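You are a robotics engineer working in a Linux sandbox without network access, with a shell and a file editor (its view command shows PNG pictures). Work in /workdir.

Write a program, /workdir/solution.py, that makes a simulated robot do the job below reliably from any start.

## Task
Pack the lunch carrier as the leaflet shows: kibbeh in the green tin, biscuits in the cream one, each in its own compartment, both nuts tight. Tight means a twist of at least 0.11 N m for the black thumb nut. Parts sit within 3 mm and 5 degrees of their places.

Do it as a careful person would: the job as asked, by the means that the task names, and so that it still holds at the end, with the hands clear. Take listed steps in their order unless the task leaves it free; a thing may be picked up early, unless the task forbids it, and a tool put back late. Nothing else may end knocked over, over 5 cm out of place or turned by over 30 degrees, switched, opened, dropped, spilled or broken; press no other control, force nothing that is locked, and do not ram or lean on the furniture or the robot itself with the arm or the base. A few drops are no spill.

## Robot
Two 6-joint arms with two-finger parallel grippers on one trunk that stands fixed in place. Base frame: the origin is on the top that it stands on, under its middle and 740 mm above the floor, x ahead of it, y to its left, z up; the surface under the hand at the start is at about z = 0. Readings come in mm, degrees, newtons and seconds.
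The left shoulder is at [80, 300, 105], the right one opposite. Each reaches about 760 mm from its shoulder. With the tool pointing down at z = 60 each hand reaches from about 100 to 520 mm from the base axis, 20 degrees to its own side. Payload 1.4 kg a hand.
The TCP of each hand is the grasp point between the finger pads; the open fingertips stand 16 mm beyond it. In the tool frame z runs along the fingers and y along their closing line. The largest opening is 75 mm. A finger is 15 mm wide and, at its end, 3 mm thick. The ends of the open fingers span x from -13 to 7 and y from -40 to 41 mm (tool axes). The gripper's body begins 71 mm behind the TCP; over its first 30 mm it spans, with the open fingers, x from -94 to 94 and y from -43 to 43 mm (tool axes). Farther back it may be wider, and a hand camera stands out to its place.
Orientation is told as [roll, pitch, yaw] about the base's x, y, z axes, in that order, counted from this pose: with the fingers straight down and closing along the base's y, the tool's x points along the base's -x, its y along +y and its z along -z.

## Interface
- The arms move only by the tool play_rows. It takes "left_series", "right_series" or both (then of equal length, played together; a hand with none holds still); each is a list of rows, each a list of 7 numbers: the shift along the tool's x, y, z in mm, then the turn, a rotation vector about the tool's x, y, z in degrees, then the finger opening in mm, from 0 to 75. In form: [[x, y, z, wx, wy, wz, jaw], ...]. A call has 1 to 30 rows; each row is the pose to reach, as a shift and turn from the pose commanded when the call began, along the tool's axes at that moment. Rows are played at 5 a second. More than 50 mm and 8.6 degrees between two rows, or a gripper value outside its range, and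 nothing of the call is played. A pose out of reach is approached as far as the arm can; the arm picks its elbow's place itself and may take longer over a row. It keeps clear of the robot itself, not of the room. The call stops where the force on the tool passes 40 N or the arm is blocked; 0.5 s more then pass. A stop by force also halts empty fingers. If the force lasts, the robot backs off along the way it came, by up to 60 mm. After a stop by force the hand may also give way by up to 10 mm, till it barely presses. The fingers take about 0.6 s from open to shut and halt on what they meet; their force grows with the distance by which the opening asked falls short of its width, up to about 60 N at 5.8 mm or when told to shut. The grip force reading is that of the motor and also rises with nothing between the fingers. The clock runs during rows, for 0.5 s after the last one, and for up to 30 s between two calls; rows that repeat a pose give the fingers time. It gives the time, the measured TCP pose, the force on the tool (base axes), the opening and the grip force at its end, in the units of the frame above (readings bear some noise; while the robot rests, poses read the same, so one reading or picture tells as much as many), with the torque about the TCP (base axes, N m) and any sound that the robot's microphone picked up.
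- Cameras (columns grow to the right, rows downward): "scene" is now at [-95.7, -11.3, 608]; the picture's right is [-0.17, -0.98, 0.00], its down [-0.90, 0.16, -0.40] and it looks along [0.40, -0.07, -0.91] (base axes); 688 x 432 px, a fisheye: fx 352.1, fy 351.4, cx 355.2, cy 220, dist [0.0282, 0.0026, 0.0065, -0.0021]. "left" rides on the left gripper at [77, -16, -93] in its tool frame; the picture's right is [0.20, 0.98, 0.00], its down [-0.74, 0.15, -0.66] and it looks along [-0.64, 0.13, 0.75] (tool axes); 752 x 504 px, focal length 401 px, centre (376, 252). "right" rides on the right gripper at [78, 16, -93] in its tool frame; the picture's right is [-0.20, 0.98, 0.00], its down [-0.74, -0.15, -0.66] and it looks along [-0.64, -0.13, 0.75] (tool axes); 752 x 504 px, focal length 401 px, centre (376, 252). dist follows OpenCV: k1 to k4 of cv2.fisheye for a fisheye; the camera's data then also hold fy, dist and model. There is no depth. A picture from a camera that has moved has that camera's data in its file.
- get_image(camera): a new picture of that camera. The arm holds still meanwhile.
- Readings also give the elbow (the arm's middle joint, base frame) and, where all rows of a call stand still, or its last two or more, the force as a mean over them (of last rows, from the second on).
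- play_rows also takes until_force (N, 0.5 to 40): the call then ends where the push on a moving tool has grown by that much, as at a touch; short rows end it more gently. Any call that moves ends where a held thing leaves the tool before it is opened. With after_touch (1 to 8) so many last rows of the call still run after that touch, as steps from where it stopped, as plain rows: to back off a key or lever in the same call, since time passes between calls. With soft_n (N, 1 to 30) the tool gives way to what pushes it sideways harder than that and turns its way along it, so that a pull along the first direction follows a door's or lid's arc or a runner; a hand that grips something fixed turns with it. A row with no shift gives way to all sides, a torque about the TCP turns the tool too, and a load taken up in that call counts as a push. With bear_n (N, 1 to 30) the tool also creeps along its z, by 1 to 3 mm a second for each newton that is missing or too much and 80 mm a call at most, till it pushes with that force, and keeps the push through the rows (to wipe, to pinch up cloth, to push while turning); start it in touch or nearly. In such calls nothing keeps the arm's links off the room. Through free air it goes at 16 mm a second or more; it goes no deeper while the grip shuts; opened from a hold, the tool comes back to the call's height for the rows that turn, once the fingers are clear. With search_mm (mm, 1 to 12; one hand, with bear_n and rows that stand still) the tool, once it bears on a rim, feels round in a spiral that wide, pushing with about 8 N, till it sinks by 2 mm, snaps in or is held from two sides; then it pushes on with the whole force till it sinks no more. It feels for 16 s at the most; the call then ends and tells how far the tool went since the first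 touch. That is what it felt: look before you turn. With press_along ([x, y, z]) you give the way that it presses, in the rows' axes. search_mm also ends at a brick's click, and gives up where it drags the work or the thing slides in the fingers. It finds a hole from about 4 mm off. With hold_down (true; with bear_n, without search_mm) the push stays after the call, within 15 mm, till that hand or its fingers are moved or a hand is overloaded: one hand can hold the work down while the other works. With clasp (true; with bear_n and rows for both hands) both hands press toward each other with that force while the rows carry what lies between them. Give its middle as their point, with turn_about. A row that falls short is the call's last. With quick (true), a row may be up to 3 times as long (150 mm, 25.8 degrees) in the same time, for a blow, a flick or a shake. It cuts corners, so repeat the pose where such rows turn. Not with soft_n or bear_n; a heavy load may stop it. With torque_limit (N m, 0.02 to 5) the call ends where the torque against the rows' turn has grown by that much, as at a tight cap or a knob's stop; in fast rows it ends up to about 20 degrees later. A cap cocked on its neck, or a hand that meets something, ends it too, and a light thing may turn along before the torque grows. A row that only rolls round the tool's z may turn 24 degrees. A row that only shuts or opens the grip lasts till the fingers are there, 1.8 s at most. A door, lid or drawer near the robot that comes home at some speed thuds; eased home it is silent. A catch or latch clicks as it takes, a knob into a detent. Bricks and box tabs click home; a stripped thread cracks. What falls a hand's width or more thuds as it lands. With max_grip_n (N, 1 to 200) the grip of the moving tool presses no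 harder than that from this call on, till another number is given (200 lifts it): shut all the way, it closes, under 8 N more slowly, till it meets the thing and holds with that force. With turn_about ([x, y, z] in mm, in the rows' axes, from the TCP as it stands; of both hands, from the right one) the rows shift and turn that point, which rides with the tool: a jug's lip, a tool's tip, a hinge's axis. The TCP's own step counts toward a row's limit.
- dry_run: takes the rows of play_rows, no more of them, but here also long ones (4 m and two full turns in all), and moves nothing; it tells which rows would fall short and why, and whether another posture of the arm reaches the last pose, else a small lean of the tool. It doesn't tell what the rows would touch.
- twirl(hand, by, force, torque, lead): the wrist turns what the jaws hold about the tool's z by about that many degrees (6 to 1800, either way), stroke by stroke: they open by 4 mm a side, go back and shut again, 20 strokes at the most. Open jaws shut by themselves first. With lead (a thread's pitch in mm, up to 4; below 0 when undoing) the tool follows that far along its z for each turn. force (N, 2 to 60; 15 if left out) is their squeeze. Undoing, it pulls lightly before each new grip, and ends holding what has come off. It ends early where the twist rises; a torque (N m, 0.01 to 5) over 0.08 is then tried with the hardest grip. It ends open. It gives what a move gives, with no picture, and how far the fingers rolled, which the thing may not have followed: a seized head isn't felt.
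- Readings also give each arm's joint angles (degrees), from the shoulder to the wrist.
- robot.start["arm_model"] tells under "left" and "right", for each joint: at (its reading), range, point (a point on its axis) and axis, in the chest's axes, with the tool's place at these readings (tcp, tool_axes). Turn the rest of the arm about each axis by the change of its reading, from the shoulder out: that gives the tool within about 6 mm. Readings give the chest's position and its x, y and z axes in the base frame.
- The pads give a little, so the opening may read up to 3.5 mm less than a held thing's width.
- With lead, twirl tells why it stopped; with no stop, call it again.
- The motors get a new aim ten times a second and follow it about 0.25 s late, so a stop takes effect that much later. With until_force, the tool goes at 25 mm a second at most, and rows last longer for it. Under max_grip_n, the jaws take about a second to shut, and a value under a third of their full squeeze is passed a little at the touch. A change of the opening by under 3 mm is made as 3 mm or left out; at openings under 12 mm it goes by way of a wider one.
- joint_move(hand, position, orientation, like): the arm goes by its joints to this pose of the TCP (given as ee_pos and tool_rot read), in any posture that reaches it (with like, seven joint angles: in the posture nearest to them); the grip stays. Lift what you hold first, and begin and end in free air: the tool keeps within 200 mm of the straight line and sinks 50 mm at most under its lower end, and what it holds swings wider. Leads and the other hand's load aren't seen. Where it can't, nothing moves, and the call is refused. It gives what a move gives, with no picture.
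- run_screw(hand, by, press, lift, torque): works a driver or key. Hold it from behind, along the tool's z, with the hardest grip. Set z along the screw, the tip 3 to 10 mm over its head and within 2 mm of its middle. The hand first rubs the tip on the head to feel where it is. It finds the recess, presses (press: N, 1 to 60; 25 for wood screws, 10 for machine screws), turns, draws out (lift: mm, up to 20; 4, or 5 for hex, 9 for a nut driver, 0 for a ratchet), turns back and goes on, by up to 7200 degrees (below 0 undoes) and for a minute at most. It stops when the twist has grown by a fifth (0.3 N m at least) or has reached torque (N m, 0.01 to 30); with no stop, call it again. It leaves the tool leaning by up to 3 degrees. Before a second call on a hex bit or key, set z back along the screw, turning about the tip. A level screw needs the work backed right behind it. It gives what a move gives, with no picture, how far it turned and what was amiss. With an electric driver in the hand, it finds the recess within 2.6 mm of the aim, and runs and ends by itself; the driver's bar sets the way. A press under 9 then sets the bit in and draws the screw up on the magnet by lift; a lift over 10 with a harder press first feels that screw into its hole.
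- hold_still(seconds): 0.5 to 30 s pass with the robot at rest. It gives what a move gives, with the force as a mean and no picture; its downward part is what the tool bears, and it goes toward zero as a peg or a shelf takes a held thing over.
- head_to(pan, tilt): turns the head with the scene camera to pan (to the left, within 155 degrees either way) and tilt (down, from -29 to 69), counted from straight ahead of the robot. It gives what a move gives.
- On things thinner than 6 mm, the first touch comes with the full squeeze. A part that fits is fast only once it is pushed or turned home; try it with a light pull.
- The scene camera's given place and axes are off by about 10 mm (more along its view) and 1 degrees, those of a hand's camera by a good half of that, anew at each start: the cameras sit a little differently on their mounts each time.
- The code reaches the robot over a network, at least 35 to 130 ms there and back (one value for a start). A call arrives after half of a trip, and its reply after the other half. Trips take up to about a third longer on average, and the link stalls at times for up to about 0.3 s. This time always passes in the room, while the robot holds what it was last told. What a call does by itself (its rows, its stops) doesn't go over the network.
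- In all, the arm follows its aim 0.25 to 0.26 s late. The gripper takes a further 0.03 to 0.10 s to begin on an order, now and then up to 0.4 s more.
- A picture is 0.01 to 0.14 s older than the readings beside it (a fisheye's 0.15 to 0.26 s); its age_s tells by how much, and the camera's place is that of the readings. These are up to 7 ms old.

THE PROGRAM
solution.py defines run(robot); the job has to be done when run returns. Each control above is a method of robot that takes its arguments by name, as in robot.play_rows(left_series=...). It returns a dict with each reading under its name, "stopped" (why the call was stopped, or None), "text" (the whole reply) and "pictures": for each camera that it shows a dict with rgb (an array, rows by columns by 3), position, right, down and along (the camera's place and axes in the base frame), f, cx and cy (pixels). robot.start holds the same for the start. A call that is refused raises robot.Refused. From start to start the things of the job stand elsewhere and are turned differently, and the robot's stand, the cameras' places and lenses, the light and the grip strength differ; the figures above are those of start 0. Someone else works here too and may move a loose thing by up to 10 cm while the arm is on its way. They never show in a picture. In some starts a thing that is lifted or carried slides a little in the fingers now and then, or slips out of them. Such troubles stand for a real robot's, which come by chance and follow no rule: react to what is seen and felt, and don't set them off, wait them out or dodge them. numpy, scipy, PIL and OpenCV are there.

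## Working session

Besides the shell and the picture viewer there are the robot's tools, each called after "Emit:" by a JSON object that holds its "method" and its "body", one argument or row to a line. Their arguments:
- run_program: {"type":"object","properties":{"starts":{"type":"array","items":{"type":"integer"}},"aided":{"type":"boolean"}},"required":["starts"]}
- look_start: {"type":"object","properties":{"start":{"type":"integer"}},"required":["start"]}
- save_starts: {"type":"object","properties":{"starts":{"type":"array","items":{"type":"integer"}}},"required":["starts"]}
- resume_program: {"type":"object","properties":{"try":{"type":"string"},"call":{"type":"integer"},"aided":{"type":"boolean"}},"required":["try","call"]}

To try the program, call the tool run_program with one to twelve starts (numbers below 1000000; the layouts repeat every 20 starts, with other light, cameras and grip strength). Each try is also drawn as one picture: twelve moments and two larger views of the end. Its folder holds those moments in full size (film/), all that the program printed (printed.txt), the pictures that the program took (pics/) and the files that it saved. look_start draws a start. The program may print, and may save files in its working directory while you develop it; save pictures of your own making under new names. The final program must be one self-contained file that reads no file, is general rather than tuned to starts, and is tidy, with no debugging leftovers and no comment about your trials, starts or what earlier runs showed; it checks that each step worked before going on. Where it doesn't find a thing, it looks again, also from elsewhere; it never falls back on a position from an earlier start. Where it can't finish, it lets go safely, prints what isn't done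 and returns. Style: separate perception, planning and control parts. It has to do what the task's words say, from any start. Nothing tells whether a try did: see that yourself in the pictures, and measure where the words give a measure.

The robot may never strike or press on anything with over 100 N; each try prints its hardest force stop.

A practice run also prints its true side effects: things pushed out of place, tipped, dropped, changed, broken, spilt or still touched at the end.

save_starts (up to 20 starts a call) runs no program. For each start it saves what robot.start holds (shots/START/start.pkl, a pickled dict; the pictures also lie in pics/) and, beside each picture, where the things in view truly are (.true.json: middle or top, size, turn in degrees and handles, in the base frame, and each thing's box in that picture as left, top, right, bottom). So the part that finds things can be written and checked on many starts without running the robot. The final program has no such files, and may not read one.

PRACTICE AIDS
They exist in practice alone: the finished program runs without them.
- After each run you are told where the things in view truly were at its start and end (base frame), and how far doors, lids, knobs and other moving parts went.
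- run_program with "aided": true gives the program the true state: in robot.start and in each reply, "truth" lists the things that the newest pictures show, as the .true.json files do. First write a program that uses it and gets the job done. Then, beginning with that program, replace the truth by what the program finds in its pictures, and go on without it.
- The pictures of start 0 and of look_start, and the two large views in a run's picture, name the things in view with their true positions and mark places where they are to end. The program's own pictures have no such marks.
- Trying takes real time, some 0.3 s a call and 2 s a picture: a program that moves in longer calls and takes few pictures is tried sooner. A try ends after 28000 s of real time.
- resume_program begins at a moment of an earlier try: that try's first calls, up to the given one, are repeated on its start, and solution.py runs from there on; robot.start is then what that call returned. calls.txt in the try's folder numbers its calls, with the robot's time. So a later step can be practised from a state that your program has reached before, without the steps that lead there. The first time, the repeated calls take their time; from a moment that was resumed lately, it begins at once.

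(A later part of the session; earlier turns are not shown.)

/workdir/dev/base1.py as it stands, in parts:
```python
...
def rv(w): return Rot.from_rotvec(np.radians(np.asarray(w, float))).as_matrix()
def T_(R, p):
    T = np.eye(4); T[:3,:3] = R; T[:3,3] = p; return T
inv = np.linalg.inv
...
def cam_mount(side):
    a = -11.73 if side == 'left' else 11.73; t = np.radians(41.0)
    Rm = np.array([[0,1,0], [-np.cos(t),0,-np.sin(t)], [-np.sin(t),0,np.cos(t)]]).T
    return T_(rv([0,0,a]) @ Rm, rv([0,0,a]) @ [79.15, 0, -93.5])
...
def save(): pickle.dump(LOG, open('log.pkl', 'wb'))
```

Emit:
{"method": "run_program", "body": {
  "starts": [0],
  "aided": true
}}

```text
start 0: the program ran to its end; ended at 102 s after 93 calls; force stops 0; side effects: none; picture: runs/004_start0/film.png
truly, at the start (base frame, mm): lunch carrier frame middle [216.0, 31.0, 56.0], turned -1.0 degrees; enamel tin middle [256.0, 302.0, 28.0], turned 120.0 degrees; enamel tin middle [426.0, 300.0, 28.0], turned -90.0 degrees; kibbeh ball middle [154.0, -101.0, 13.0], turned -18.0 degrees; maamoul biscuit middle [237.0, -173.0, 21.0], turned -90.0 degrees; kibbeh ball middle [307.0, -108.0, 21.0], turned -90.0 degrees; maamoul biscuit middle [307.0, -173.0, 21.0], turned -90.0 degrees; kibbeh ball middle [400.0, 0.0, 13.0], turned 87.0 degrees; maamoul biscuit middle [401.0, -169.0, 21.0], turned -36.0 degrees; kibbeh ball middle [472.0, 25.0, 13.0], turned -31.0 degrees; maamoul biscuit middle [419.0, 132.0, 13.0], turned -26.0 degrees; carrier lid middle [425.0, -293.0, 22.0], turned -90.0 degrees; carrying handle middle [315.0, -283.0, 35.0], turned -90.0 degrees; black thumb nut middle [252.0, -255.0, 18.0], turned 6.0 degrees; black thumb nut middle [205.0, -327.0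, 18.0], turned -176.0 degrees; tin board middle [350.0, 300.0, 4.0], turned -90.0 degrees
truly, at the end (base frame, mm): lunch carrier frame middle [216.0, 31.0, 56.0], turned -1.0 degrees; enamel tin middle [256.0, 302.0, 28.0], turned 120.0 degrees; enamel tin middle [426.0, 300.0, 28.0], turned -90.0 degrees; kibbeh ball middle [154.0, -101.0, 13.0], turned -18.0 degrees; maamoul biscuit middle [237.0, -173.0, 21.0], turned -90.0 degrees; kibbeh ball middle [307.0, -108.0, 21.0], turned -90.0 degrees; maamoul biscuit middle [307.0, -173.0, 21.0], turned -90.0 degrees; kibbeh ball middle [400.0, 0.0, 13.0], turned 87.0 degrees; maamoul biscuit middle [401.0, -169.0, 21.0], turned -36.0 degrees; kibbeh ball middle [472.0, 25.0, 13.0], turned -31.0 degrees; maamoul biscuit middle [419.0, 132.0, 13.0], turned -26.0 degrees; carrier lid middle [425.0, -293.0, 22.0], turned -90.0 degrees; carrying handle middle [315.0, -283.0, 35.0], turned -90.0 degrees; black thumb nut middle [252.0, -255.0, 18.0], turned 6.0 degrees; black thumb nut middle [205.0, -327.0, 18.0], turned -176.0 degrees; yellow t-shirt middle [310.0, 567.0, 36.0], its own corners (two of the hem, then the upper outer ends) [[241.0, 573.0, 1.0], [304.0, 562.0, 1.0], [367.0, 506.0, 12.0], [251.0, 623.0, 4.0]], the middle of its top edge [396.0, 564.0, 2.0], 17% lying open
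-0.2] F [-4.0, 1.3, -1.9] gap 75.0 None 56.2 []
biscuit left cmd [429.4 129.8  46.8] [ -0. -10. -30.] err [2.7 1.4 1.3] [-0.1 -0.3  0.3] F [-2.9, 0.9, 0.5] gap 75.0 None 60.9 []
kibbeh left cmd [ 4.053e+02 -1.000e-01  4.810e+01] [ -0. -20. -40.] err [-1.5  1.6  0.2] [0.2 0.2 0.1] F [-2.6, 3.3, -0.9] gap 75.0 None 62.3 []
left cmd [361.9  37.6 200. ] [ -0. -20. -41.] err [ 0.3  2.2 -2.3] [ 0.  -0.1  0. ] F [-0.4, 0.4, -1.4] gap 75.0 None 63.9 []
left cmd [200. 450. 150.] [ 0.  0. -0.] err [ 1.9 -1.   1.3] [0.1 0.2 0.1] F [1.4, 1.3, 0.8] gap 75.0 None 67.7 []
skip frame [200.  13. 152.] [65.24687727 26.92193547 65.00688823 88.0711763  90.          5.24687727]
skip frame [211.   7. 152.] [ 66.7264542   25.79925996  66.66197221  87.53876783  90.
 -23.2735458 ]
frame right cmd [210.4 -20.2 122. ] [  0. -20.  90.] err [-0.  -1.   2.2] [ 0.1 -0.1 -0. ] F [-1.5, -2.5, -1.5] gap 75.0 None 71.6 []
handle right cmd [ 304.4 -280.8  115.1] [ 0.  0. -0.] err [-0.8  0.9  0.6] [-0.1 -0.1  0.3] F [-1.8, -0.2, -0.7] gap 75.0 None 76.7 []
handle right cmd [ 322.  -284.5   79.4] [0. 0. 0.] err [-0.  -0.6 -0.9] [-0.2 -0.2 -0. ] F [0.4, -0.5, 1.1] gap 75.0 None 77.5 []
handle right cmd [ 292.7 -283.5   84. ] [ -0. -25.   0.] err [ 0.3  0.8 -0.2] [-0.1  0.2  0.1] F [1.8, 0.7, 0.8] gap 75.0 None 79.0 []
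handle right cmd [ 310.1 -306.8  141.9] [ 0.  0. 90.] err [1.1 0.2 0.6] [-0.1 -0.1 -0.4] F [-2.7, -0.7, -2.3] gap 75.0 None 82.0 []
handle right cmd [ 307.4 -259.9  141.9] [  0.   0. -60.] err [-0.6  0.1  0.7] [-0.1 -0.1  0.2] F [-1.4, 0.9, 0.7] gap 75.0 None 86.4 []
lid right cmd [ 414.4 -290.8  100.1] [ 0.  0. -0.] err [-1.2  1.2  2. ] [-0.  -0.3 -0.1] F [1.2, 0.1, 0.2] gap 75.0 None 91.3 []
lid right cmd [ 421.9 -295.4   56.9] [  0. -20.   0.] err [0.9 1.3 0.6] [ 0.2  0.2 -0. ] F [3.3, 0.8, 0.0] gap 75.0 None 92.5 []
lid right cmd [ 405.6 -309.3   97. ] [ -0. -10.  45.] err [-0.4 -0.9  0.2] [-0.2 -0.1 -0.2] F [-4.5, 0.4, -1.6] gap 75.0 None 94.3 []
nut right cmd [ 268.2 -255.5   49.5] [ 0.  0. 10.] err [0.1 2.2 1.1] [-0.1 -0.3  0.2] F [0.7, 0.2, 1.1] gap 75.0 None 99.2 []
nut right cmd [ 230.2 -259.4   72. ] [ -0. -25.  10.] err [ 5.5  2.2 -0.8] [-0.8  5.2 -0.1] F [0.5, -0.7, 0.8] gap 75.0 None 100.7 ["right hand out of reach, approached as far as the arm can: row 4 (row 4: the arm would meet the robot's body; short by 7.0 mm and 5.0 degrees)"]
right cmd [ 235.7 -257.2  200. ] [ -0.  -20.   13.7] err [ 0.1  0.  -1.6] [-0.3 -0.4 -0.2] F [-0.8, -0.6, -2.5] gap 75.0 None 102.1 []
```

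```bash
cd /workdir; cut -c1-150 runs/004_start0/printed.txt | head -32; cat > dev/showlog.py <<'EOF'
import sys, pickle, numpy as np, cv2
from PIL import Image
# usage: showlog.py run cols scale idx...
L = pickle.load(open(f'/workdir/runs/{sys.argv[1]}/log.pkl','rb')); cols=int(sys.argv[2]); sc=float(sys.argv[3])
idx=[int(i) for i in sys.argv[4:]] or range(len(L))
w,h=int(752*sc),int(504*sc)
S=np.zeros((h*((len(idx)+cols-1)//cols),w*cols,3),np.uint8)
for k,i in enumerate(idx):
    im=L[i]['pic']['rgb']
    if im.shape[0]==504: im=im[::-1,::-1]
    im=cv2.resize(np.ascontiguousarray(im),(w,h),interpolation=cv2.INTER_AREA if sc<1 else cv2.INTER_CUBIC)
    cv2.putText(im,f"{i} {L[i]['side']} {L[i]['tag']}",(5,h-8),0,0.5,(255,0,255),1)
    S[(k//cols)*h:(k//cols+1)*h,(k%cols)*w:(k%cols+1)*w]=im
Image.fromarray(S).save('/tmp/a.png')
EOF
python3 dev/showlog.py 004_start0 6 0.34
```

```text
left cmd [150. 480. 150.] [ 0.  0. 10.] err [0.1 1.  0.4] [ 0.3  0.2 -0. ] F [1.1, 1.5, 1.7] gap 75.0 None 2.6 []
left cmd [150. 480. 150.] [ 0.  0. 10.] err [0.1 1.  0.4] [ 0.2  0.1 -0. ] F [1.4, 1.6, 0.4] gap 75.0 None 3.5 []
left cmd [150. 480. 150.] [ 0.  0. 10.] err [0.  1.  0.4] [ 0.2  0.2 -0. ] F [0.4, 0.7, -0.4] gap 50.0 None 4.8 []
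left cmd [150. 480. 150.] [ 0.  0. 10.] err [0.  1.1 0.4] [ 0.2  0.2 -0. ] F [0.3, 0.2, 0.1] gap 25.1 None 6.0 []
left cmd [150. 480. 150.] [ 0.  0. 10.] err [0.  1.1 0.4] [ 0.2  0.2 -0. ] F [0.4, 0.2, -0.1] gap 0.0 None 7.2 []
left cmd [150. 480. 150.] [ 0.  0. 10.] err [0.  1.1 0.4] [ 0.2  0.2 -0. ] F [0.6, 0.2, 0.4] gap 75.0 None 8.6 []
right cmd [ 150. -480.  150.] [  0.   0. -10.] err [0.4 0.7 0.1] [-0.2  0.1 -0.1] F [1.2, -2.3, 1.2] gap 75.0 None 11.1 []
right cmd [ 150. -480.  150.] [  0.   0. -10.] err [0.3 0.8 0.1] [-0.1  0.1 -0.2] F [0.6, -1.4, 1.2] gap 75.0 None 12.1 []
right cmd [ 150. -480.  150.] [  0.   0. -10.] err [0.3 0.8 0.1] [-0.2  0.1 -0.2] F [0.5, -0.2, -0.1] gap 50.0 None 13.3 []
right cmd [ 150. -480.  150.] [  0.   0. -10.] err [0.2 0.8 0.1] [-0.2  0.1 -0.2] F [-0.4, -0.3, 0.3] gap 25.1 None 14.5 []
right cmd [ 150. -480.  150.] [  0.   0. -10.] err [0.2 0.8 0.1] [-0.2  0.1 -0.2] F [-1.0, -0.3, -1.0] gap 0.0 None 15.7 []
right cmd [ 150. -480.  150.] [  0.   0. -10.] err [0.2 0.8 0.1] [-0.2  0.1 -0.2] F [-0.4, 1.2, 0.7] gap 75.0 None 17.1 []
frame left cmd [199.8  49.1 151.9] [  0.   0. -60.] err [-0.9 -1.3  2.5] [ 0.1 -0.2 -0. ] F [-3.0, 3.3, -2.4] gap 75.0 None 24.1 []
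frame left cmd [211.1  54.8 151.9] [  0.   0. -90.] err [ 0.6 -0.3  1.1] [0.2 0.  0.1] F [0.8, -1.2, 0.6] gap 75.0 None 25.5 []
frame left cmd [197.6 143.3 117.1] [  0. -15. -90.] err [ 1.3 -2.3  0.7] [0.1 0.1 0.2] F [1.2, -2.4, 1.5] gap 75.0 None 26.7 []
frame left cmd [210.4  82.2 122. ] [  0. -20. -90.] err [-0.9  0.5  0.2] [ 0.3 -0.2 -0.1] F [-0.7, 2.1, -2.8] gap 75.0 None 27.7 []
post left cmd [312.1  10.8 119.4] [  0. -20. -60.] err [-0.7 -1.6  0.8] [0.1 0.2 0.5] F [3.4, -4.1, 1.2] gap 75.0 None 31.8 []
post left cmd [298.9  26.6 117.9] [ -0. -40. -60.] err [-0.3 -0.3 -0.6] [0.3 0.1 0.1] F [2.4, -3.4, 1.5] gap 75.0 None 33.0 []
green left cmd [247.9 294.8 120.1] [ 0.  0. 30.] err [0.1 0.4 0.2] [-0.1 -0.  -0.2] F [0.2, -1.4, 2.0] gap 75.0 None 38.1 []
green left cmd [261.4 306.8  84.4] [ 0.  0. 30.] err [ 0.   1.3 -0.2] [-0.1 -0.1  0.1] F [0.3, -0.4, 1.8] gap 75.0 None 38.9 []
green left cmd [248.8 310.1 120.1] [  0.   0. -60.] err [-0.5  0.8 -0.9] [-0.2  0.3  0.1] F [1.1, 1.3, -1.0] gap 75.0 None 42.0 []
green left cmd [253.8 276.8 117. ] [  0. -10.  80.] err [-0.8  0.6  0.6] [-0.2 -0.1 -0.4] F [1.8, 0.5, 1.0] gap 75.0 None 46.2 []
cream left cmd [415.4 297.8 120.1] [0. 0. 0.] err [-0.8  1.8  0.4] [-0.1  0.  -0.1] F [-2.3, -0.8, -0.2] gap 75.0 None 52.0 []
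cream left cmd [424.3 301.5  84.9] [  0. -10.   0.] err [ 0.6  1.4 -1.4] [0.1 0.  0.1] F [1.8, 0.4, 0.0] gap 75.0 None 53.0 []
cream left cmd [345.  291.3  91.8] [ -0. -30.  -0.] err [0.3 2.3 0.9] [0.3 0.1 0. ] F [1.6, 0.3, 1.3] gap 75.0 None 54.2 []
cream left cmd [411.5 279.3 117. ] [  0. -10.  50.] err [-0.6  0.4  0.7] [-0.  -0.  -0.2] F [-4.0, 1.3, -1.9] gap 75.0 None 56.2 []
biscuit left cmd [429.4 129.8  46.8] [ -0. -10. -30.] err [2.7 1.4 1.3] [-0.1 -0.3  0.3] F [-2.9, 0.9, 0.5] gap 75.0 None 60.9 []
kibbeh left cmd [ 4.053e+02 -1.000e-01  4.810e+01] [ -0. -20. -40.] err [-1.5  1.6  0.2] [0.2 0.2 0.1] F [-2.6, 3.3, -0.9] gap 75.0 None 62.3 []
left cmd [361.9  37.6 200. ] [ -0. -20. -41.] err [ 0.3  2.2 -2.3] [ 0.  -0.1  0. ] F [-0.4, 0.4, -1.4] gap 75.0 None 63.9 []
left cmd [200. 450. 150.] [ 0.  0. -0.] err [ 1.9 -1.   1.3] [0.1 0.2 0.1] F [1.4, 1.3, 0.8] gap 75.0 None 67.7 []
skip frame [200.  13. 152.] [65.24687727 26.92193547 65.00688823 88.0711763  90.          5.24687727]
skip frame [211.   7. 152.] [ 66.7264542   25.79925996  66.66197221  87.53876783  90.
```

View /tmp/a.png

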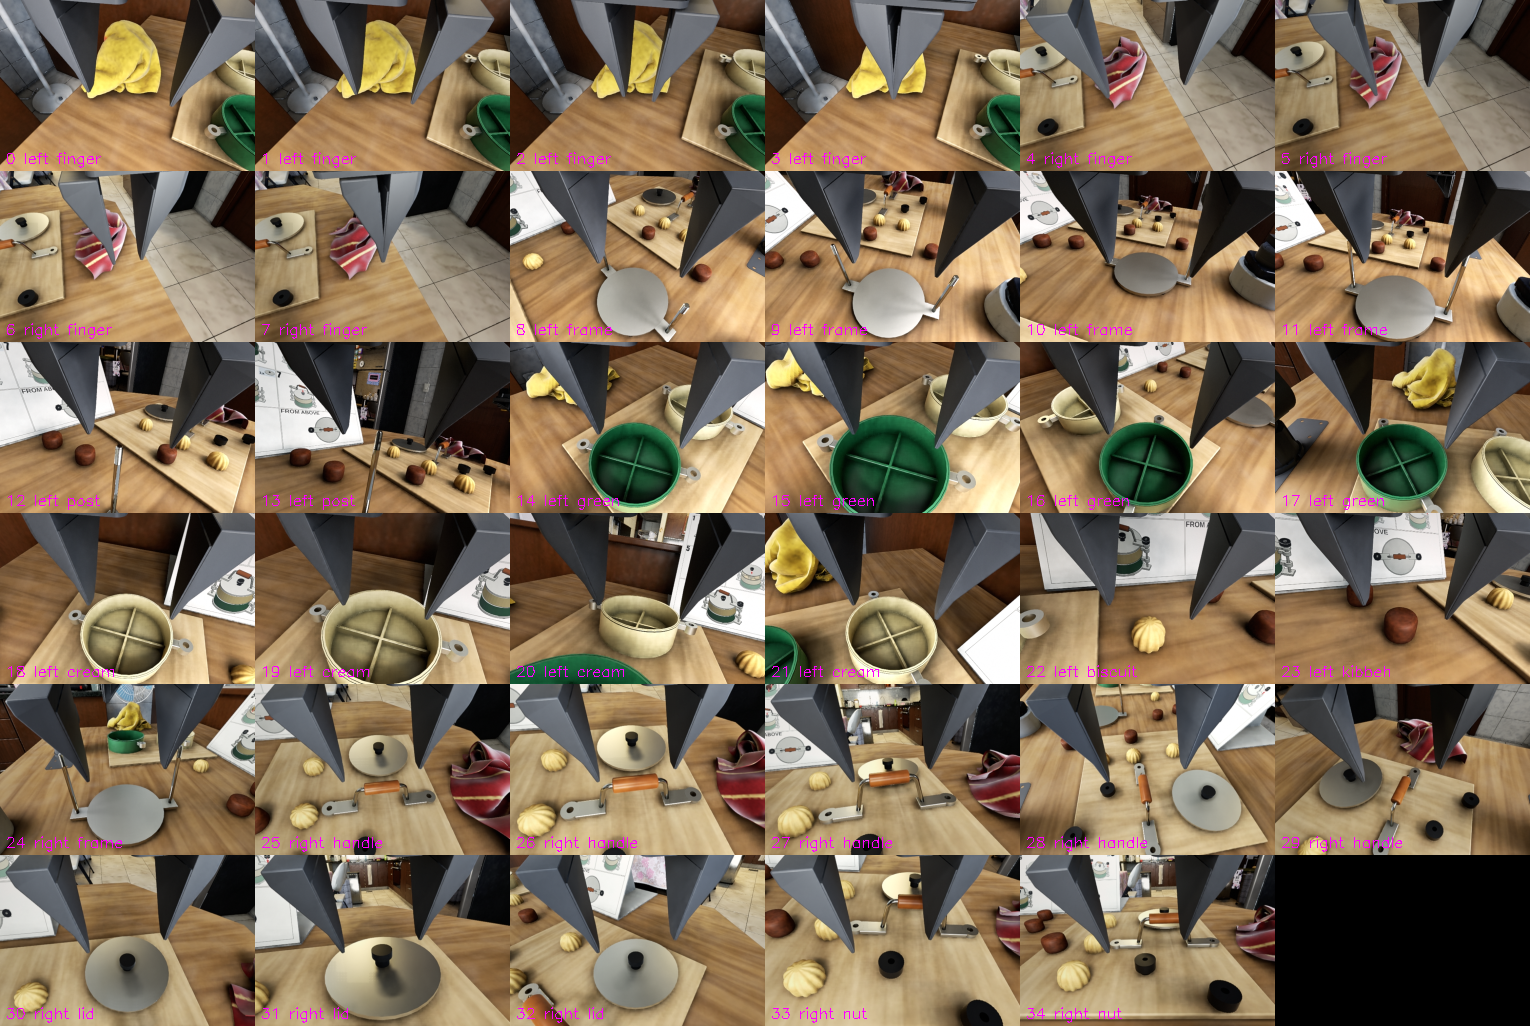

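```bash
cd /workdir; python3 dev/showlog.py 004_start0 2 1 9 12 13 27 33 34
```

```text
(no output)
```

View /tmp/a.png

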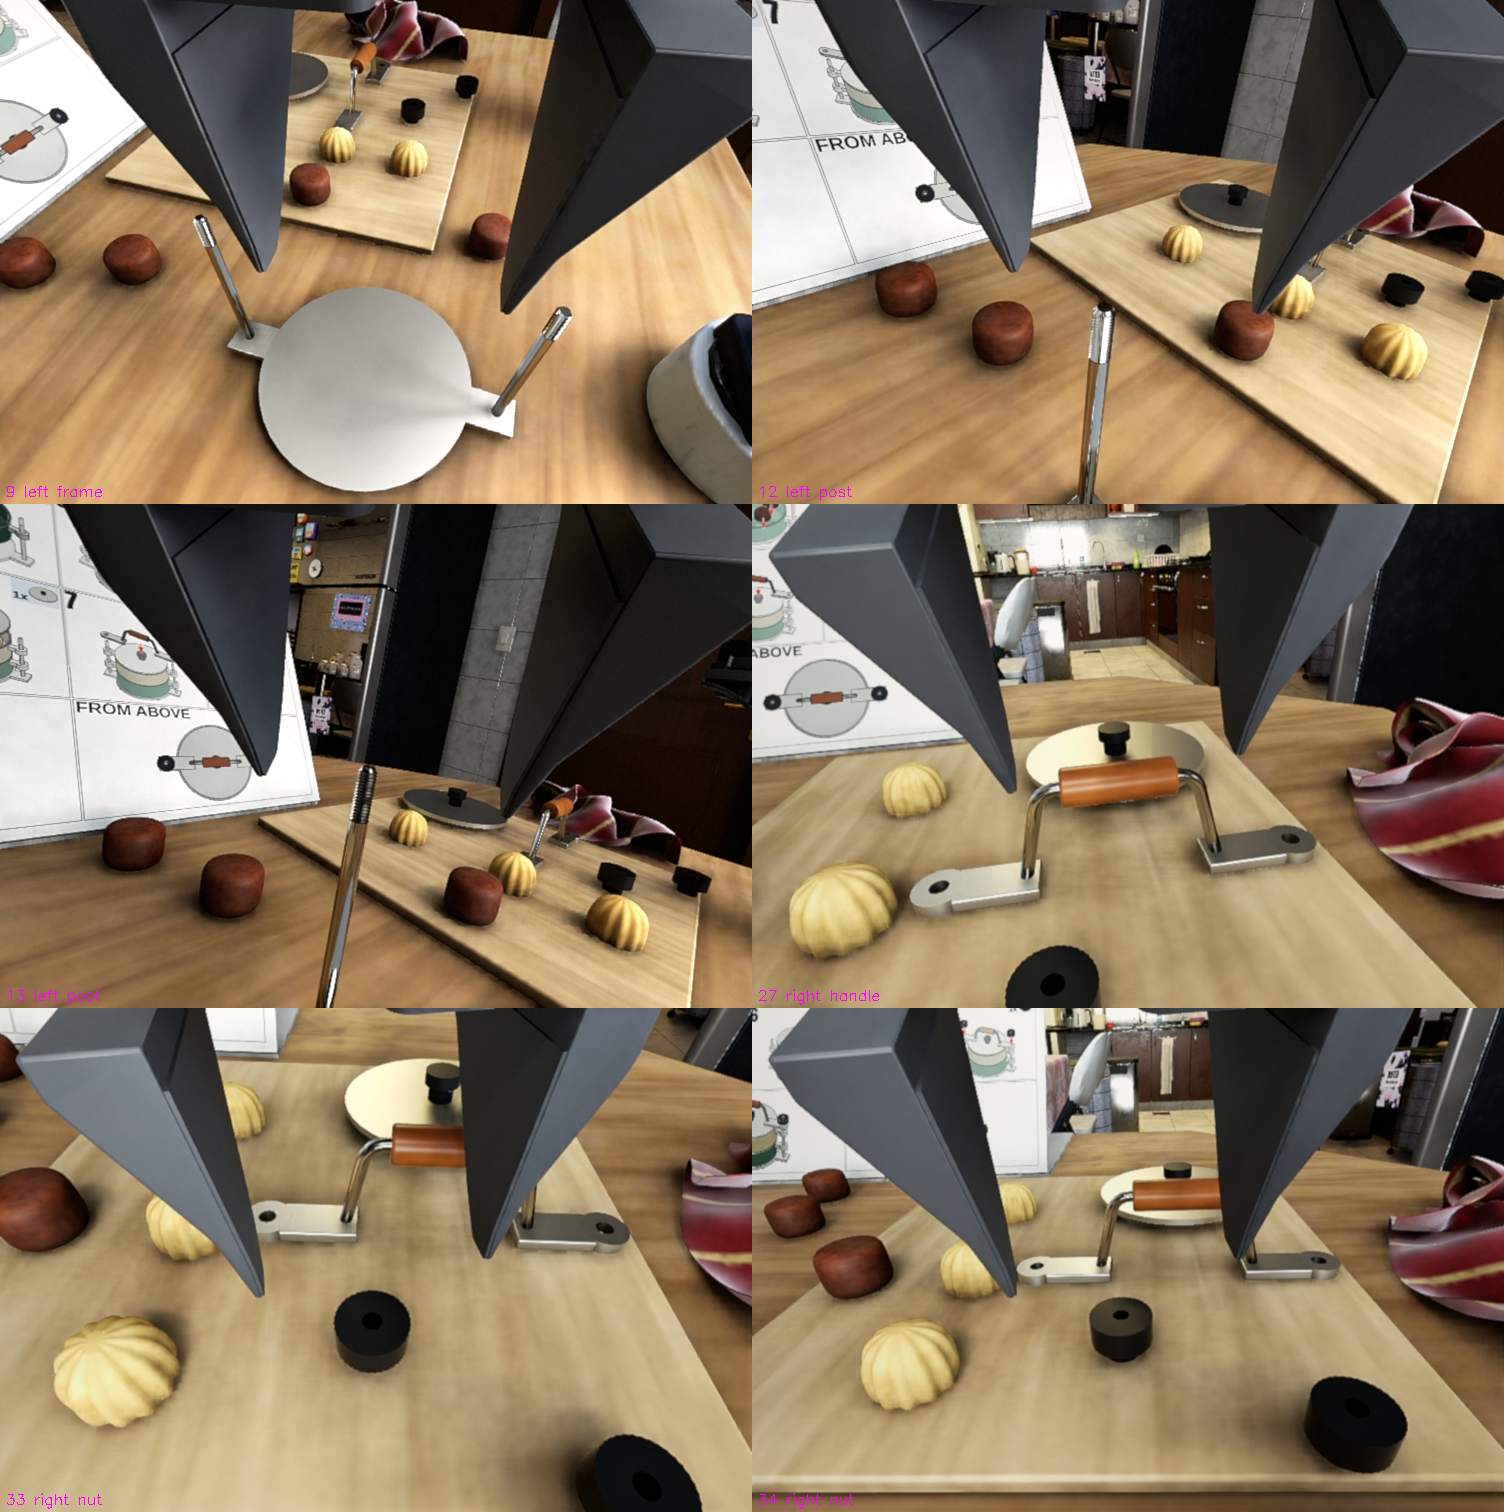

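```bash
cd /workdir; cat > dev/crop.py <<'EOF'
import sys, pickle, numpy as np, cv2
from PIL import Image
# usage: crop.py run cols "idx,x0,y0,x1,y1,zoom[,gamma]"...   (coordinates in the upright picture)
L = pickle.load(open(f'/workdir/runs/{sys.argv[1]}/log.pkl','rb')); cols=int(sys.argv[2]); ims=[]
for a in sys.argv[3:]:
    v=[float(x) for x in a.split(',')]; i,x0,y0,x1,y1=map(int,v[:5]); z=v[5]; g=v[6] if len(v)>6 else 1
    im=L[i]['pic']['rgb']
    if im.shape[0]==504: im=im[::-1,::-1]
    im=(255*(im[y0:y1,x0:x1]/255.)**g).astype(np.uint8)
    ims.append(cv2.resize(im,None,fx=z,fy=z,interpolation=cv2.INTER_CUBIC))
w=max(i.shape[1] for i in ims); h=max(i.shape[0] for i in ims)
S=np.zeros((h*((len(ims)+cols-1)//cols),w*cols,3),np.uint8)
for k,im in enumerate(ims): S[(k//cols)*h:(k//cols)*h+im.shape[0],(k%cols)*w:(k%cols)*w+im.shape[1]]=im
Image.fromarray(S).save('/tmp/a.png')
EOF
python3 dev/crop.py 004_start0 2 19,400,250,700,450,2.5 20,230,220,590,440,2 24,20,170,530,504,1.45 31,160,220,560,490,1.8
```

```text
(no output)
```

View /tmp/a.png

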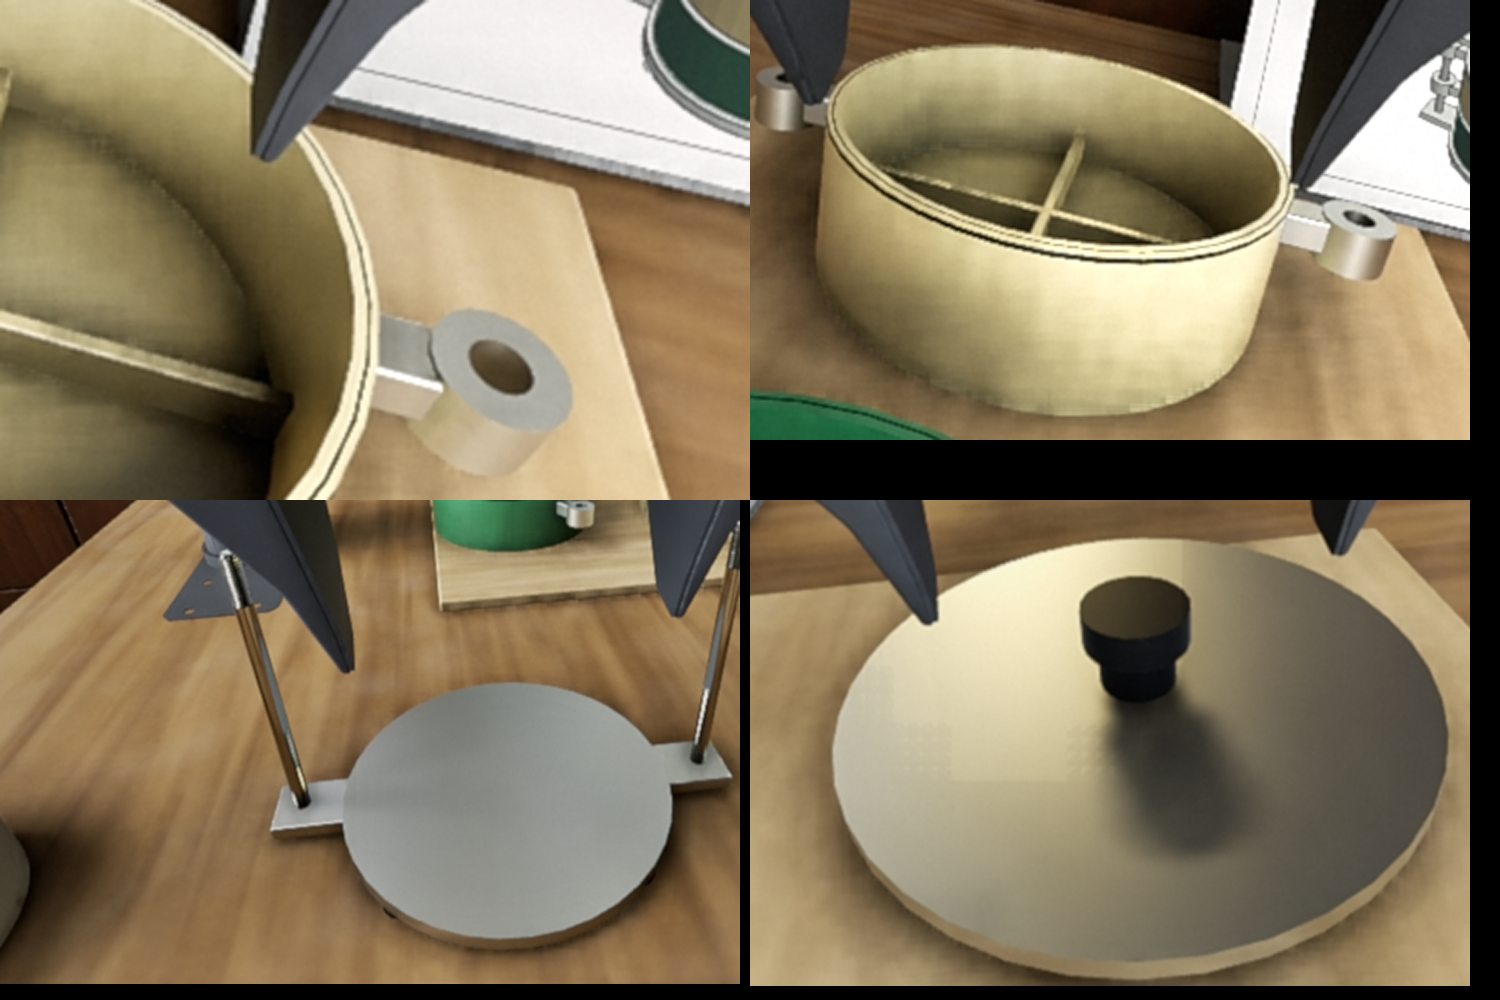

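```bash
cd /workdir; python3 dev/crop.py 004_start0 2 4,0,0,752,330,1,0.6 6,0,0,752,330,1,0.6 2,0,0,752,330,1,0.6 3,0,0,752,330,1,0.6; cp /tmp/a.png /tmp/b.png; python3 dev/crop.py 004_start0 4 33,220,220,300,300,4.5,0.6 33,450,180,530,260,4.5,0.6  9,220,200,300,280,4.5,0.6 9,480,240,560,320,4.5,0.6; python3 -c "
from PIL import Image
a=Image.open('/tmp/a.png');b=Image.open('/tmp/b.png');S=Image.new('RGB',(1504,660+360));S.paste(b,(0,0));S.paste(a,(0,660));S.save('/tmp/a.png')"
```

```text
(no output)
```

View /tmp/a.png

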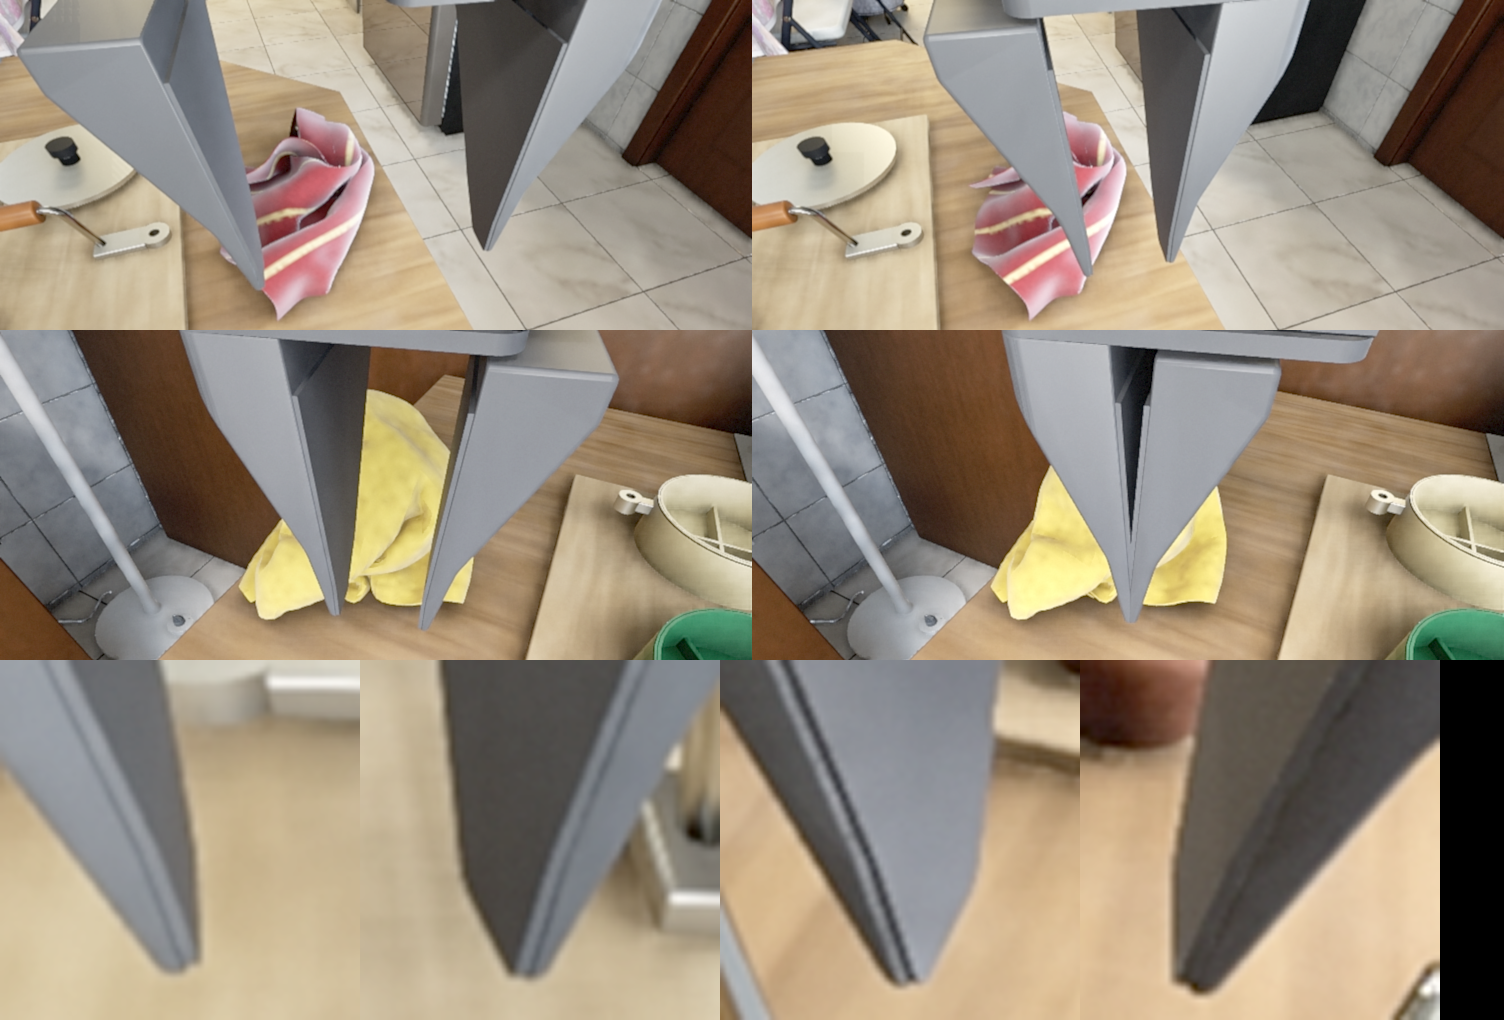

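```bash
cd /workdir
cat > dev/vis0.py <<'EOF'
import numpy as np, cv2
from base1 import *
class Pic:
    def __init__(s, rgb, T, f=401.1, cx=375.5, cy=251.5):
        s.rgb = rgb; s.T = T; s.f, s.cx, s.cy = f, cx, cy
        s.img = cv2.GaussianBlur(np.sqrt(rgb.astype(np.float32)*255), (0,0), 0.8)
    def proj(s, C):
        z = np.maximum(C[...,2], 1.0)
        return np.stack([s.cx + s.f*C[...,0]/z, s.cy + s.f*C[...,1]/z], -1)
    def ray(s, uv):
        uv = np.asarray(uv, float)
        return np.stack([(uv[...,0]-s.cx)/s.f, (uv[...,1]-s.cy)/s.f, np.ones(uv.shape[:-1])], -1)
    def profile(s, uv, n, reach):
        t = np.arange(-reach-1, reach+1.01, 1.0); tan = n[:, ::-1]*[1,-1]; acc = 0
        for k in (-1.5, 0, 1.5):
            xy = (uv[:,None] + k*tan[:,None] + t[None,:,None]*n[:,None]).astype(np.float32)
            acc = acc + cv2.remap(s.img, xy[...,0], xy[...,1], cv2.INTER_LINEAR, borderMode=cv2.BORDER_REPLICATE)
        return np.linalg.norm(acc[:,2:]-acc[:,:-2], axis=2)/6
def peaks(g, reach, K=4):
    m = (g[:,1:-1] > g[:,:-2]) & (g[:,1:-1] >= g[:,2:])
    v = np.where(m, g[:,1:-1], 0); idx = np.argsort(-v, axis=1)[:, :K]; r = np.arange(len(g))[:,None]
    a, b, c = g[r, idx], g[r, idx+1], g[r, idx+2]
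    return idx+1-reach + 0.5*(a-c)/np.minimum(a-2*b+c, -1e-6)*(v[r, idx] > 0), v[r, idx]
def app(T, P): return P @ T[:3,:3].T + T[:3,3]
def twist(x): return T_(rv(x[3:6]), x[:3])
def seg(a, b, n):
    t = (np.arange(n)+.5)/n; a = np.array(a, float); b = np.array(b, float)
    return a + t[:,None]*(b-a), np.tile((b-a)/np.linalg.norm(b-a), (n,1))
def circ(c, r, n, a0=0, a1=360):
    a = np.radians(a0+(np.arange(n)+.5)/n*(a1-a0)); z = 0*a
    return np.array(c, float)+r*np.stack([np.cos(a), np.sin(a), z], 1), np.stack([-np.sin(a), np.cos(a), z], 1)
def cat(L): return tuple(np.concatenate(x) for x in zip(*L))
def normals(pic, C, D):
    uv = pic.proj(C); d = pic.proj(C+0.2*D)-uv; d /= np.linalg.norm(d, axis=1, keepdims=True)+1e-9
    return uv, d[:, ::-1]*[1,-1]
def draw(rgb, uv, col=(255,0,255), z=1):
    for p in uv: cv2.circle(rgb, (int((p[0]+.5)*z*16-8), int((p[1]+.5)*z*16-8)), 16, col, -1, cv2.LINE_AA, 4)
EOF
cat > dev/finger_ba.py <<'EOF'
import sys; sys.path.insert(0,'/workdir/dev')
from vis0 import *
from scipy.optimize import least_squares
from PIL import Image
L=pickle.load(open('/workdir/runs/004_start0/log.pkl','rb'))
names=['top','kinkU','kinkL','tipO','tipI','tipF','farTop','padTop']
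obs={(4,'A'):dict(top=(20,50),kinkU=(48,98),kinkL=(212,234),tipO=(257,289),tipI=(264,287),tipF=(264,264),padTop=(167,82)),
(4,'B'):dict(kinkU=(620,76),kinkL=(531,188),tipO=(490,249),tipI=(484,249),tipF=(474,229),farTop=(455,20),padTop=(564,44)),
(6,'A'):dict(top=(173,37),kinkU=(188,88),kinkL=(306,222),tipO=(333,276),tipI=(340,275),padTop=(300,70)),
(6,'B'):dict(kinkU=(530,75),kinkL=(448,200),tipO=(423,262),tipI=(414,261),tipF=(408,240),farTop=(385,12),padTop=(458,56))}
M=cam_mount('right'); pic=Pic(L[4]['pic']['rgb'],M)
for nm in names:
    def f(x):
        r=[]
        for (i,fg),o in obs.items():
            if nm in o:
                sg=1 if fg=='A' else -1
                r+=list(pic.proj(app(inv(M),np.array([x[0],sg*(x[1]+L[i]['gap']/2),x[2]])))-[751-o[nm][0],503-o[nm][1]])
        return r
    s=least_squares(f,[0,0,0]); print(nm,np.round(s.x,1),np.round(s.fun,1))
EOF
python3 dev/finger_ba.py
```

```text
top [ -4.2  23.6 -64.5] [ 0.   0.5 -0.  -0.5]
kinkU [ -9.6  27.  -50.4] [ -9.2 -13.5  -2.9  20.2   3.6 -11.    0.7  10. ]
kinkL [  2.4   5.6 -21.4] [ 5.6 -1.   0.5 -0.7 -1.6  1.4  4.1 -1.1]
tipO [0.8 0.8 5. ] [ 5.6 -0.2 -0.9 -1.3 -0.8  0.2  5.9 -0.3]
tipI [ 0.6 -1.5  4.7] [ 5.   0.1 -0.2 -1.4 -1.   1.4  4.  -1.4]
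tipF [-6.2 -2.5  1.8] [ 4.3  0.7 -1.5 -0.9  5.7 -1.2]
farTop [-70.    5.5 -41.8] [ 0.5  6.8 -0.5 -6.6]
padTop [  1.3   2.  -59.2] [ 6.5 -0.8 -1.6 -1.3 -0.7  0.1  8.6 -0.1]
```

```bash
cd /workdir; cat > dev/finger_ba.py <<'EOF'
import sys; sys.path.insert(0,'/workdir/dev')
from vis0 import *
from scipy.optimize import least_squares
from PIL import Image
L=pickle.load(open('/workdir/runs/004_start0/log.pkl','rb'))
views=[]  # (pic, side, gap, group)
for s in range(20):
    st=pickle.load(open(f'/workdir/shots/{s}/start.pkl','rb'))
    for k,side in enumerate(('left','right')): views.append((Pic(st['pictures'][side]['rgb'],None),side,75.,2*s+k))
for i in range(8): views.append((Pic(L[i]['pic']['rgb'],None),L[i]['side'],L[i]['gap'],i//4))
V0=np.array([[-9.6,27,-50.4],[2.4,5.6,-21.4],[.8,1.8,5],[.6,-.5,4.7],[-6.2,-1.5,1.8],[-30,1.5,-45.]])
SEG=[(0,1,14,.12,.9),(1,2,8,.1,.95),(2,3,1,0,1),(3,4,3,.15,.85),(4,5,14,.08,.9)]
def model(V,gap):
    out=[]
    for sg in (1,-1):
        W=(V+[0,gap/2,0])*[1,sg,1]
        for a,b,n,t0,t1 in SEG: out.append(seg(W[a]+t0*(W[b]-W[a]),W[a]+t1*(W[b]-W[a]),n))
    return cat(out)
def valid(gap,eye):
    m=[]
    for sg in (1,-1):
        for a,b,n,_,_ in SEG: m+=[not(a>=3 and (sg*eye[1]>gap/2-8 or gap<20))]*n
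    return np.array(m)
X=np.zeros((40,6)); V=V0.copy()
def mount(side,x): return cam_mount(side)@twist(x)
# coarse
for pic,side,gap,g in views[:40]:
    gx=cv2.Sobel(pic.img,cv2.CV_32F,1,0)/8; gy=cv2.Sobel(pic.img,cv2.CV_32F,0,1)/8
    A=[cv2.GaussianBlur(x.sum(2),(0,0),2) for x in (gx*gx,gx*gy,gy*gy)]
    P,D=model(V,gap); Mi=inv(cam_mount(side)); C=app(Mi,P); uv,n=normals(pic,C,D@Mi[:3,:3].T)
    G=np.stack(np.meshgrid(np.arange(-10,10.1,.7),np.arange(-10,10.1,.7),np.arange(-18,18.1,1.5),indexing='ij'),-1).reshape(-1,3)
    U=np.round(pic.proj(C[None]-G[:,None])).astype(int); u=np.clip(U[...,0],0,751); v=np.clip(U[...,1],0,503)
    e=np.sqrt(np.maximum(A[0][v,u]*n[:,0]**2+2*A[1][v,u]*n[:,0]*n[:,1]+A[2][v,u]*n[:,1]**2,0))
    t=np.sqrt(np.maximum(A[0][v,u]*n[:,1]**2-2*A[1][v,u]*n[:,0]*n[:,1]+A[2][v,u]*n[:,0]**2,0))
    sc=(np.maximum(e-t,0)/(e+4)).mean(1); X[g,:3]=G[sc.argmax()]
for it,reach in enumerate((12,8,6,4,3,3,3)):
    data=[]
    for pic,side,gap,g in views:
        M=mount(side,X[g]); Mi=inv(M); P,D=model(V,gap); uv,n=normals(pic,app(Mi,P),D@Mi[:3,:3].T)
        o,w=peaks(pic.profile(uv,n,reach),reach); k=np.argmax(w*np.exp(-.5*(o/reach)**2),1); r=np.arange(len(k))
        ok=valid(gap,M[:3,3])&(w[r,k]>3)&(uv[:,1]<495)&(uv[:,0]>8)&(uv[:,0]<744)
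        data.append((uv+n*o[r,k][:,None],n,ok))
    def res(x,raw=False):
        Vv=x[:18].reshape(6,3); Xx=x[18:].reshape(40,6); out=[]; cache={}
        for (pic,side,gap,g),(t,n,ok) in zip(views,data):
            if gap not in cache: cache[gap]=model(Vv,gap)[0]
            out.append((((pic.proj(app(inv(mount(side,Xx[g])),cache[gap]))-t)*n).sum(1))[ok])
        out=np.concatenate(out)
        if raw: return out
        out=np.sign(out)*np.sqrt(2*np.log1p((out/(reach/6))**2))*.7
        return np.concatenate([out,(Xx/[4,4,5,.4,.4,.4]).ravel(),(Vv-V0).ravel()/20])
    s=least_squares(res,np.r_[V.ravel(),X.ravel()],max_nfev=6); V=s.x[:18].reshape(6,3); X=s.x[18:].reshape(40,6)
    print(reach,np.median(abs(res(s.x,True))))
print(np.round(V,2)); print(np.round(X,1)[:16]); print(X.std(0),X[::2].mean(0),X[1::2].mean(0))
pickle.dump((V,X),open('/tmp/finger.pkl','wb'))
S=[]
for pic,side,gap,g in [views[i] for i in (0,3,4,14,42,47)]:
    im=pic.rgb.copy(); draw(im,pic.proj(app(inv(mount(side,X[g])),model(V,gap)[0]))); S.append(im[::-1,::-1][:340])
Image.fromarray(np.vstack([np.hstack(S[i:i+2]) for i in (0,2,4)])).save('/tmp/a.png')
EOF
time python3 dev/finger_ba.py
```

```text
12 0.7686069024681563
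8 0.4185450229768388
6 0.26987139000685856
4 0.17536835693855268
3 0.14786612461845472
3 0.12378742243893015
3 0.12230719230971099
[[ 4.340e+00  3.371e+01 -8.057e+01]
 [ 4.410e+00  7.660e+00 -1.888e+01]
 [ 2.860e+00 -5.160e+00  5.422e+01]
 [-2.224e+01 -3.050e+00 -1.220e+00]
 [-1.535e+01 -1.400e-01 -1.000e-02]
 [-6.233e+01  3.120e+00 -5.091e+01]]
[[  2.1   2.7   1.1   0.2  -0.3   0.1]
 [ -0.6  -2.6  -7.9   0.8   0.2   0.1]
 [ -2.5  -0.5   5.1  -0.9  -0.1  -0.3]
 [  2.4   3.3 -10.8  -0.4   0.2   0.6]
 [  3.4   4.4 -14.1  -1.    0.1   0.1]
 [ -1.7   3.    2.7  -0.   -0.4  -0.1]
 [  1.4  -2.4  14.5  -0.1   0.1  -0.3]
 [ -2.6   4.6   9.1   0.6  -0.2   0.4]
 [  6.   -1.   -4.4  -0.1  -0.1  -0.3]
 [ -4.3  -6.1  -1.2  -0.1  -0.3   0. ]
 [  0.9  -4.6   8.2   0.3   0.1  -0. ]
 [  3.3  -2.    2.7   0.1  -0.3   0.3]
 [  2.    5.   -0.2   0.9   0.2   0.4]
 [  3.1   1.5   0.4   0.2   0.1  -0.1]
 [  1.4   3.4   6.5   0.2   0.3   0.2]
 [  3.3   2.2  18.   -0.1  -0.1   0.5]]
[3.70403886 3.53695249 7.17231873 0.37478269 0.22820127 0.2878326 ] [ 2.00822107 -0.67158614  1.89266762 -0.1150852  -0.01106932  0.01241739] [-0.62747489  1.02365365 -1.44756766  0.10835919 -0.06907967  0.02418402]
real	1m0.969s
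user	1m8.330s
sys	0m1.024s
```

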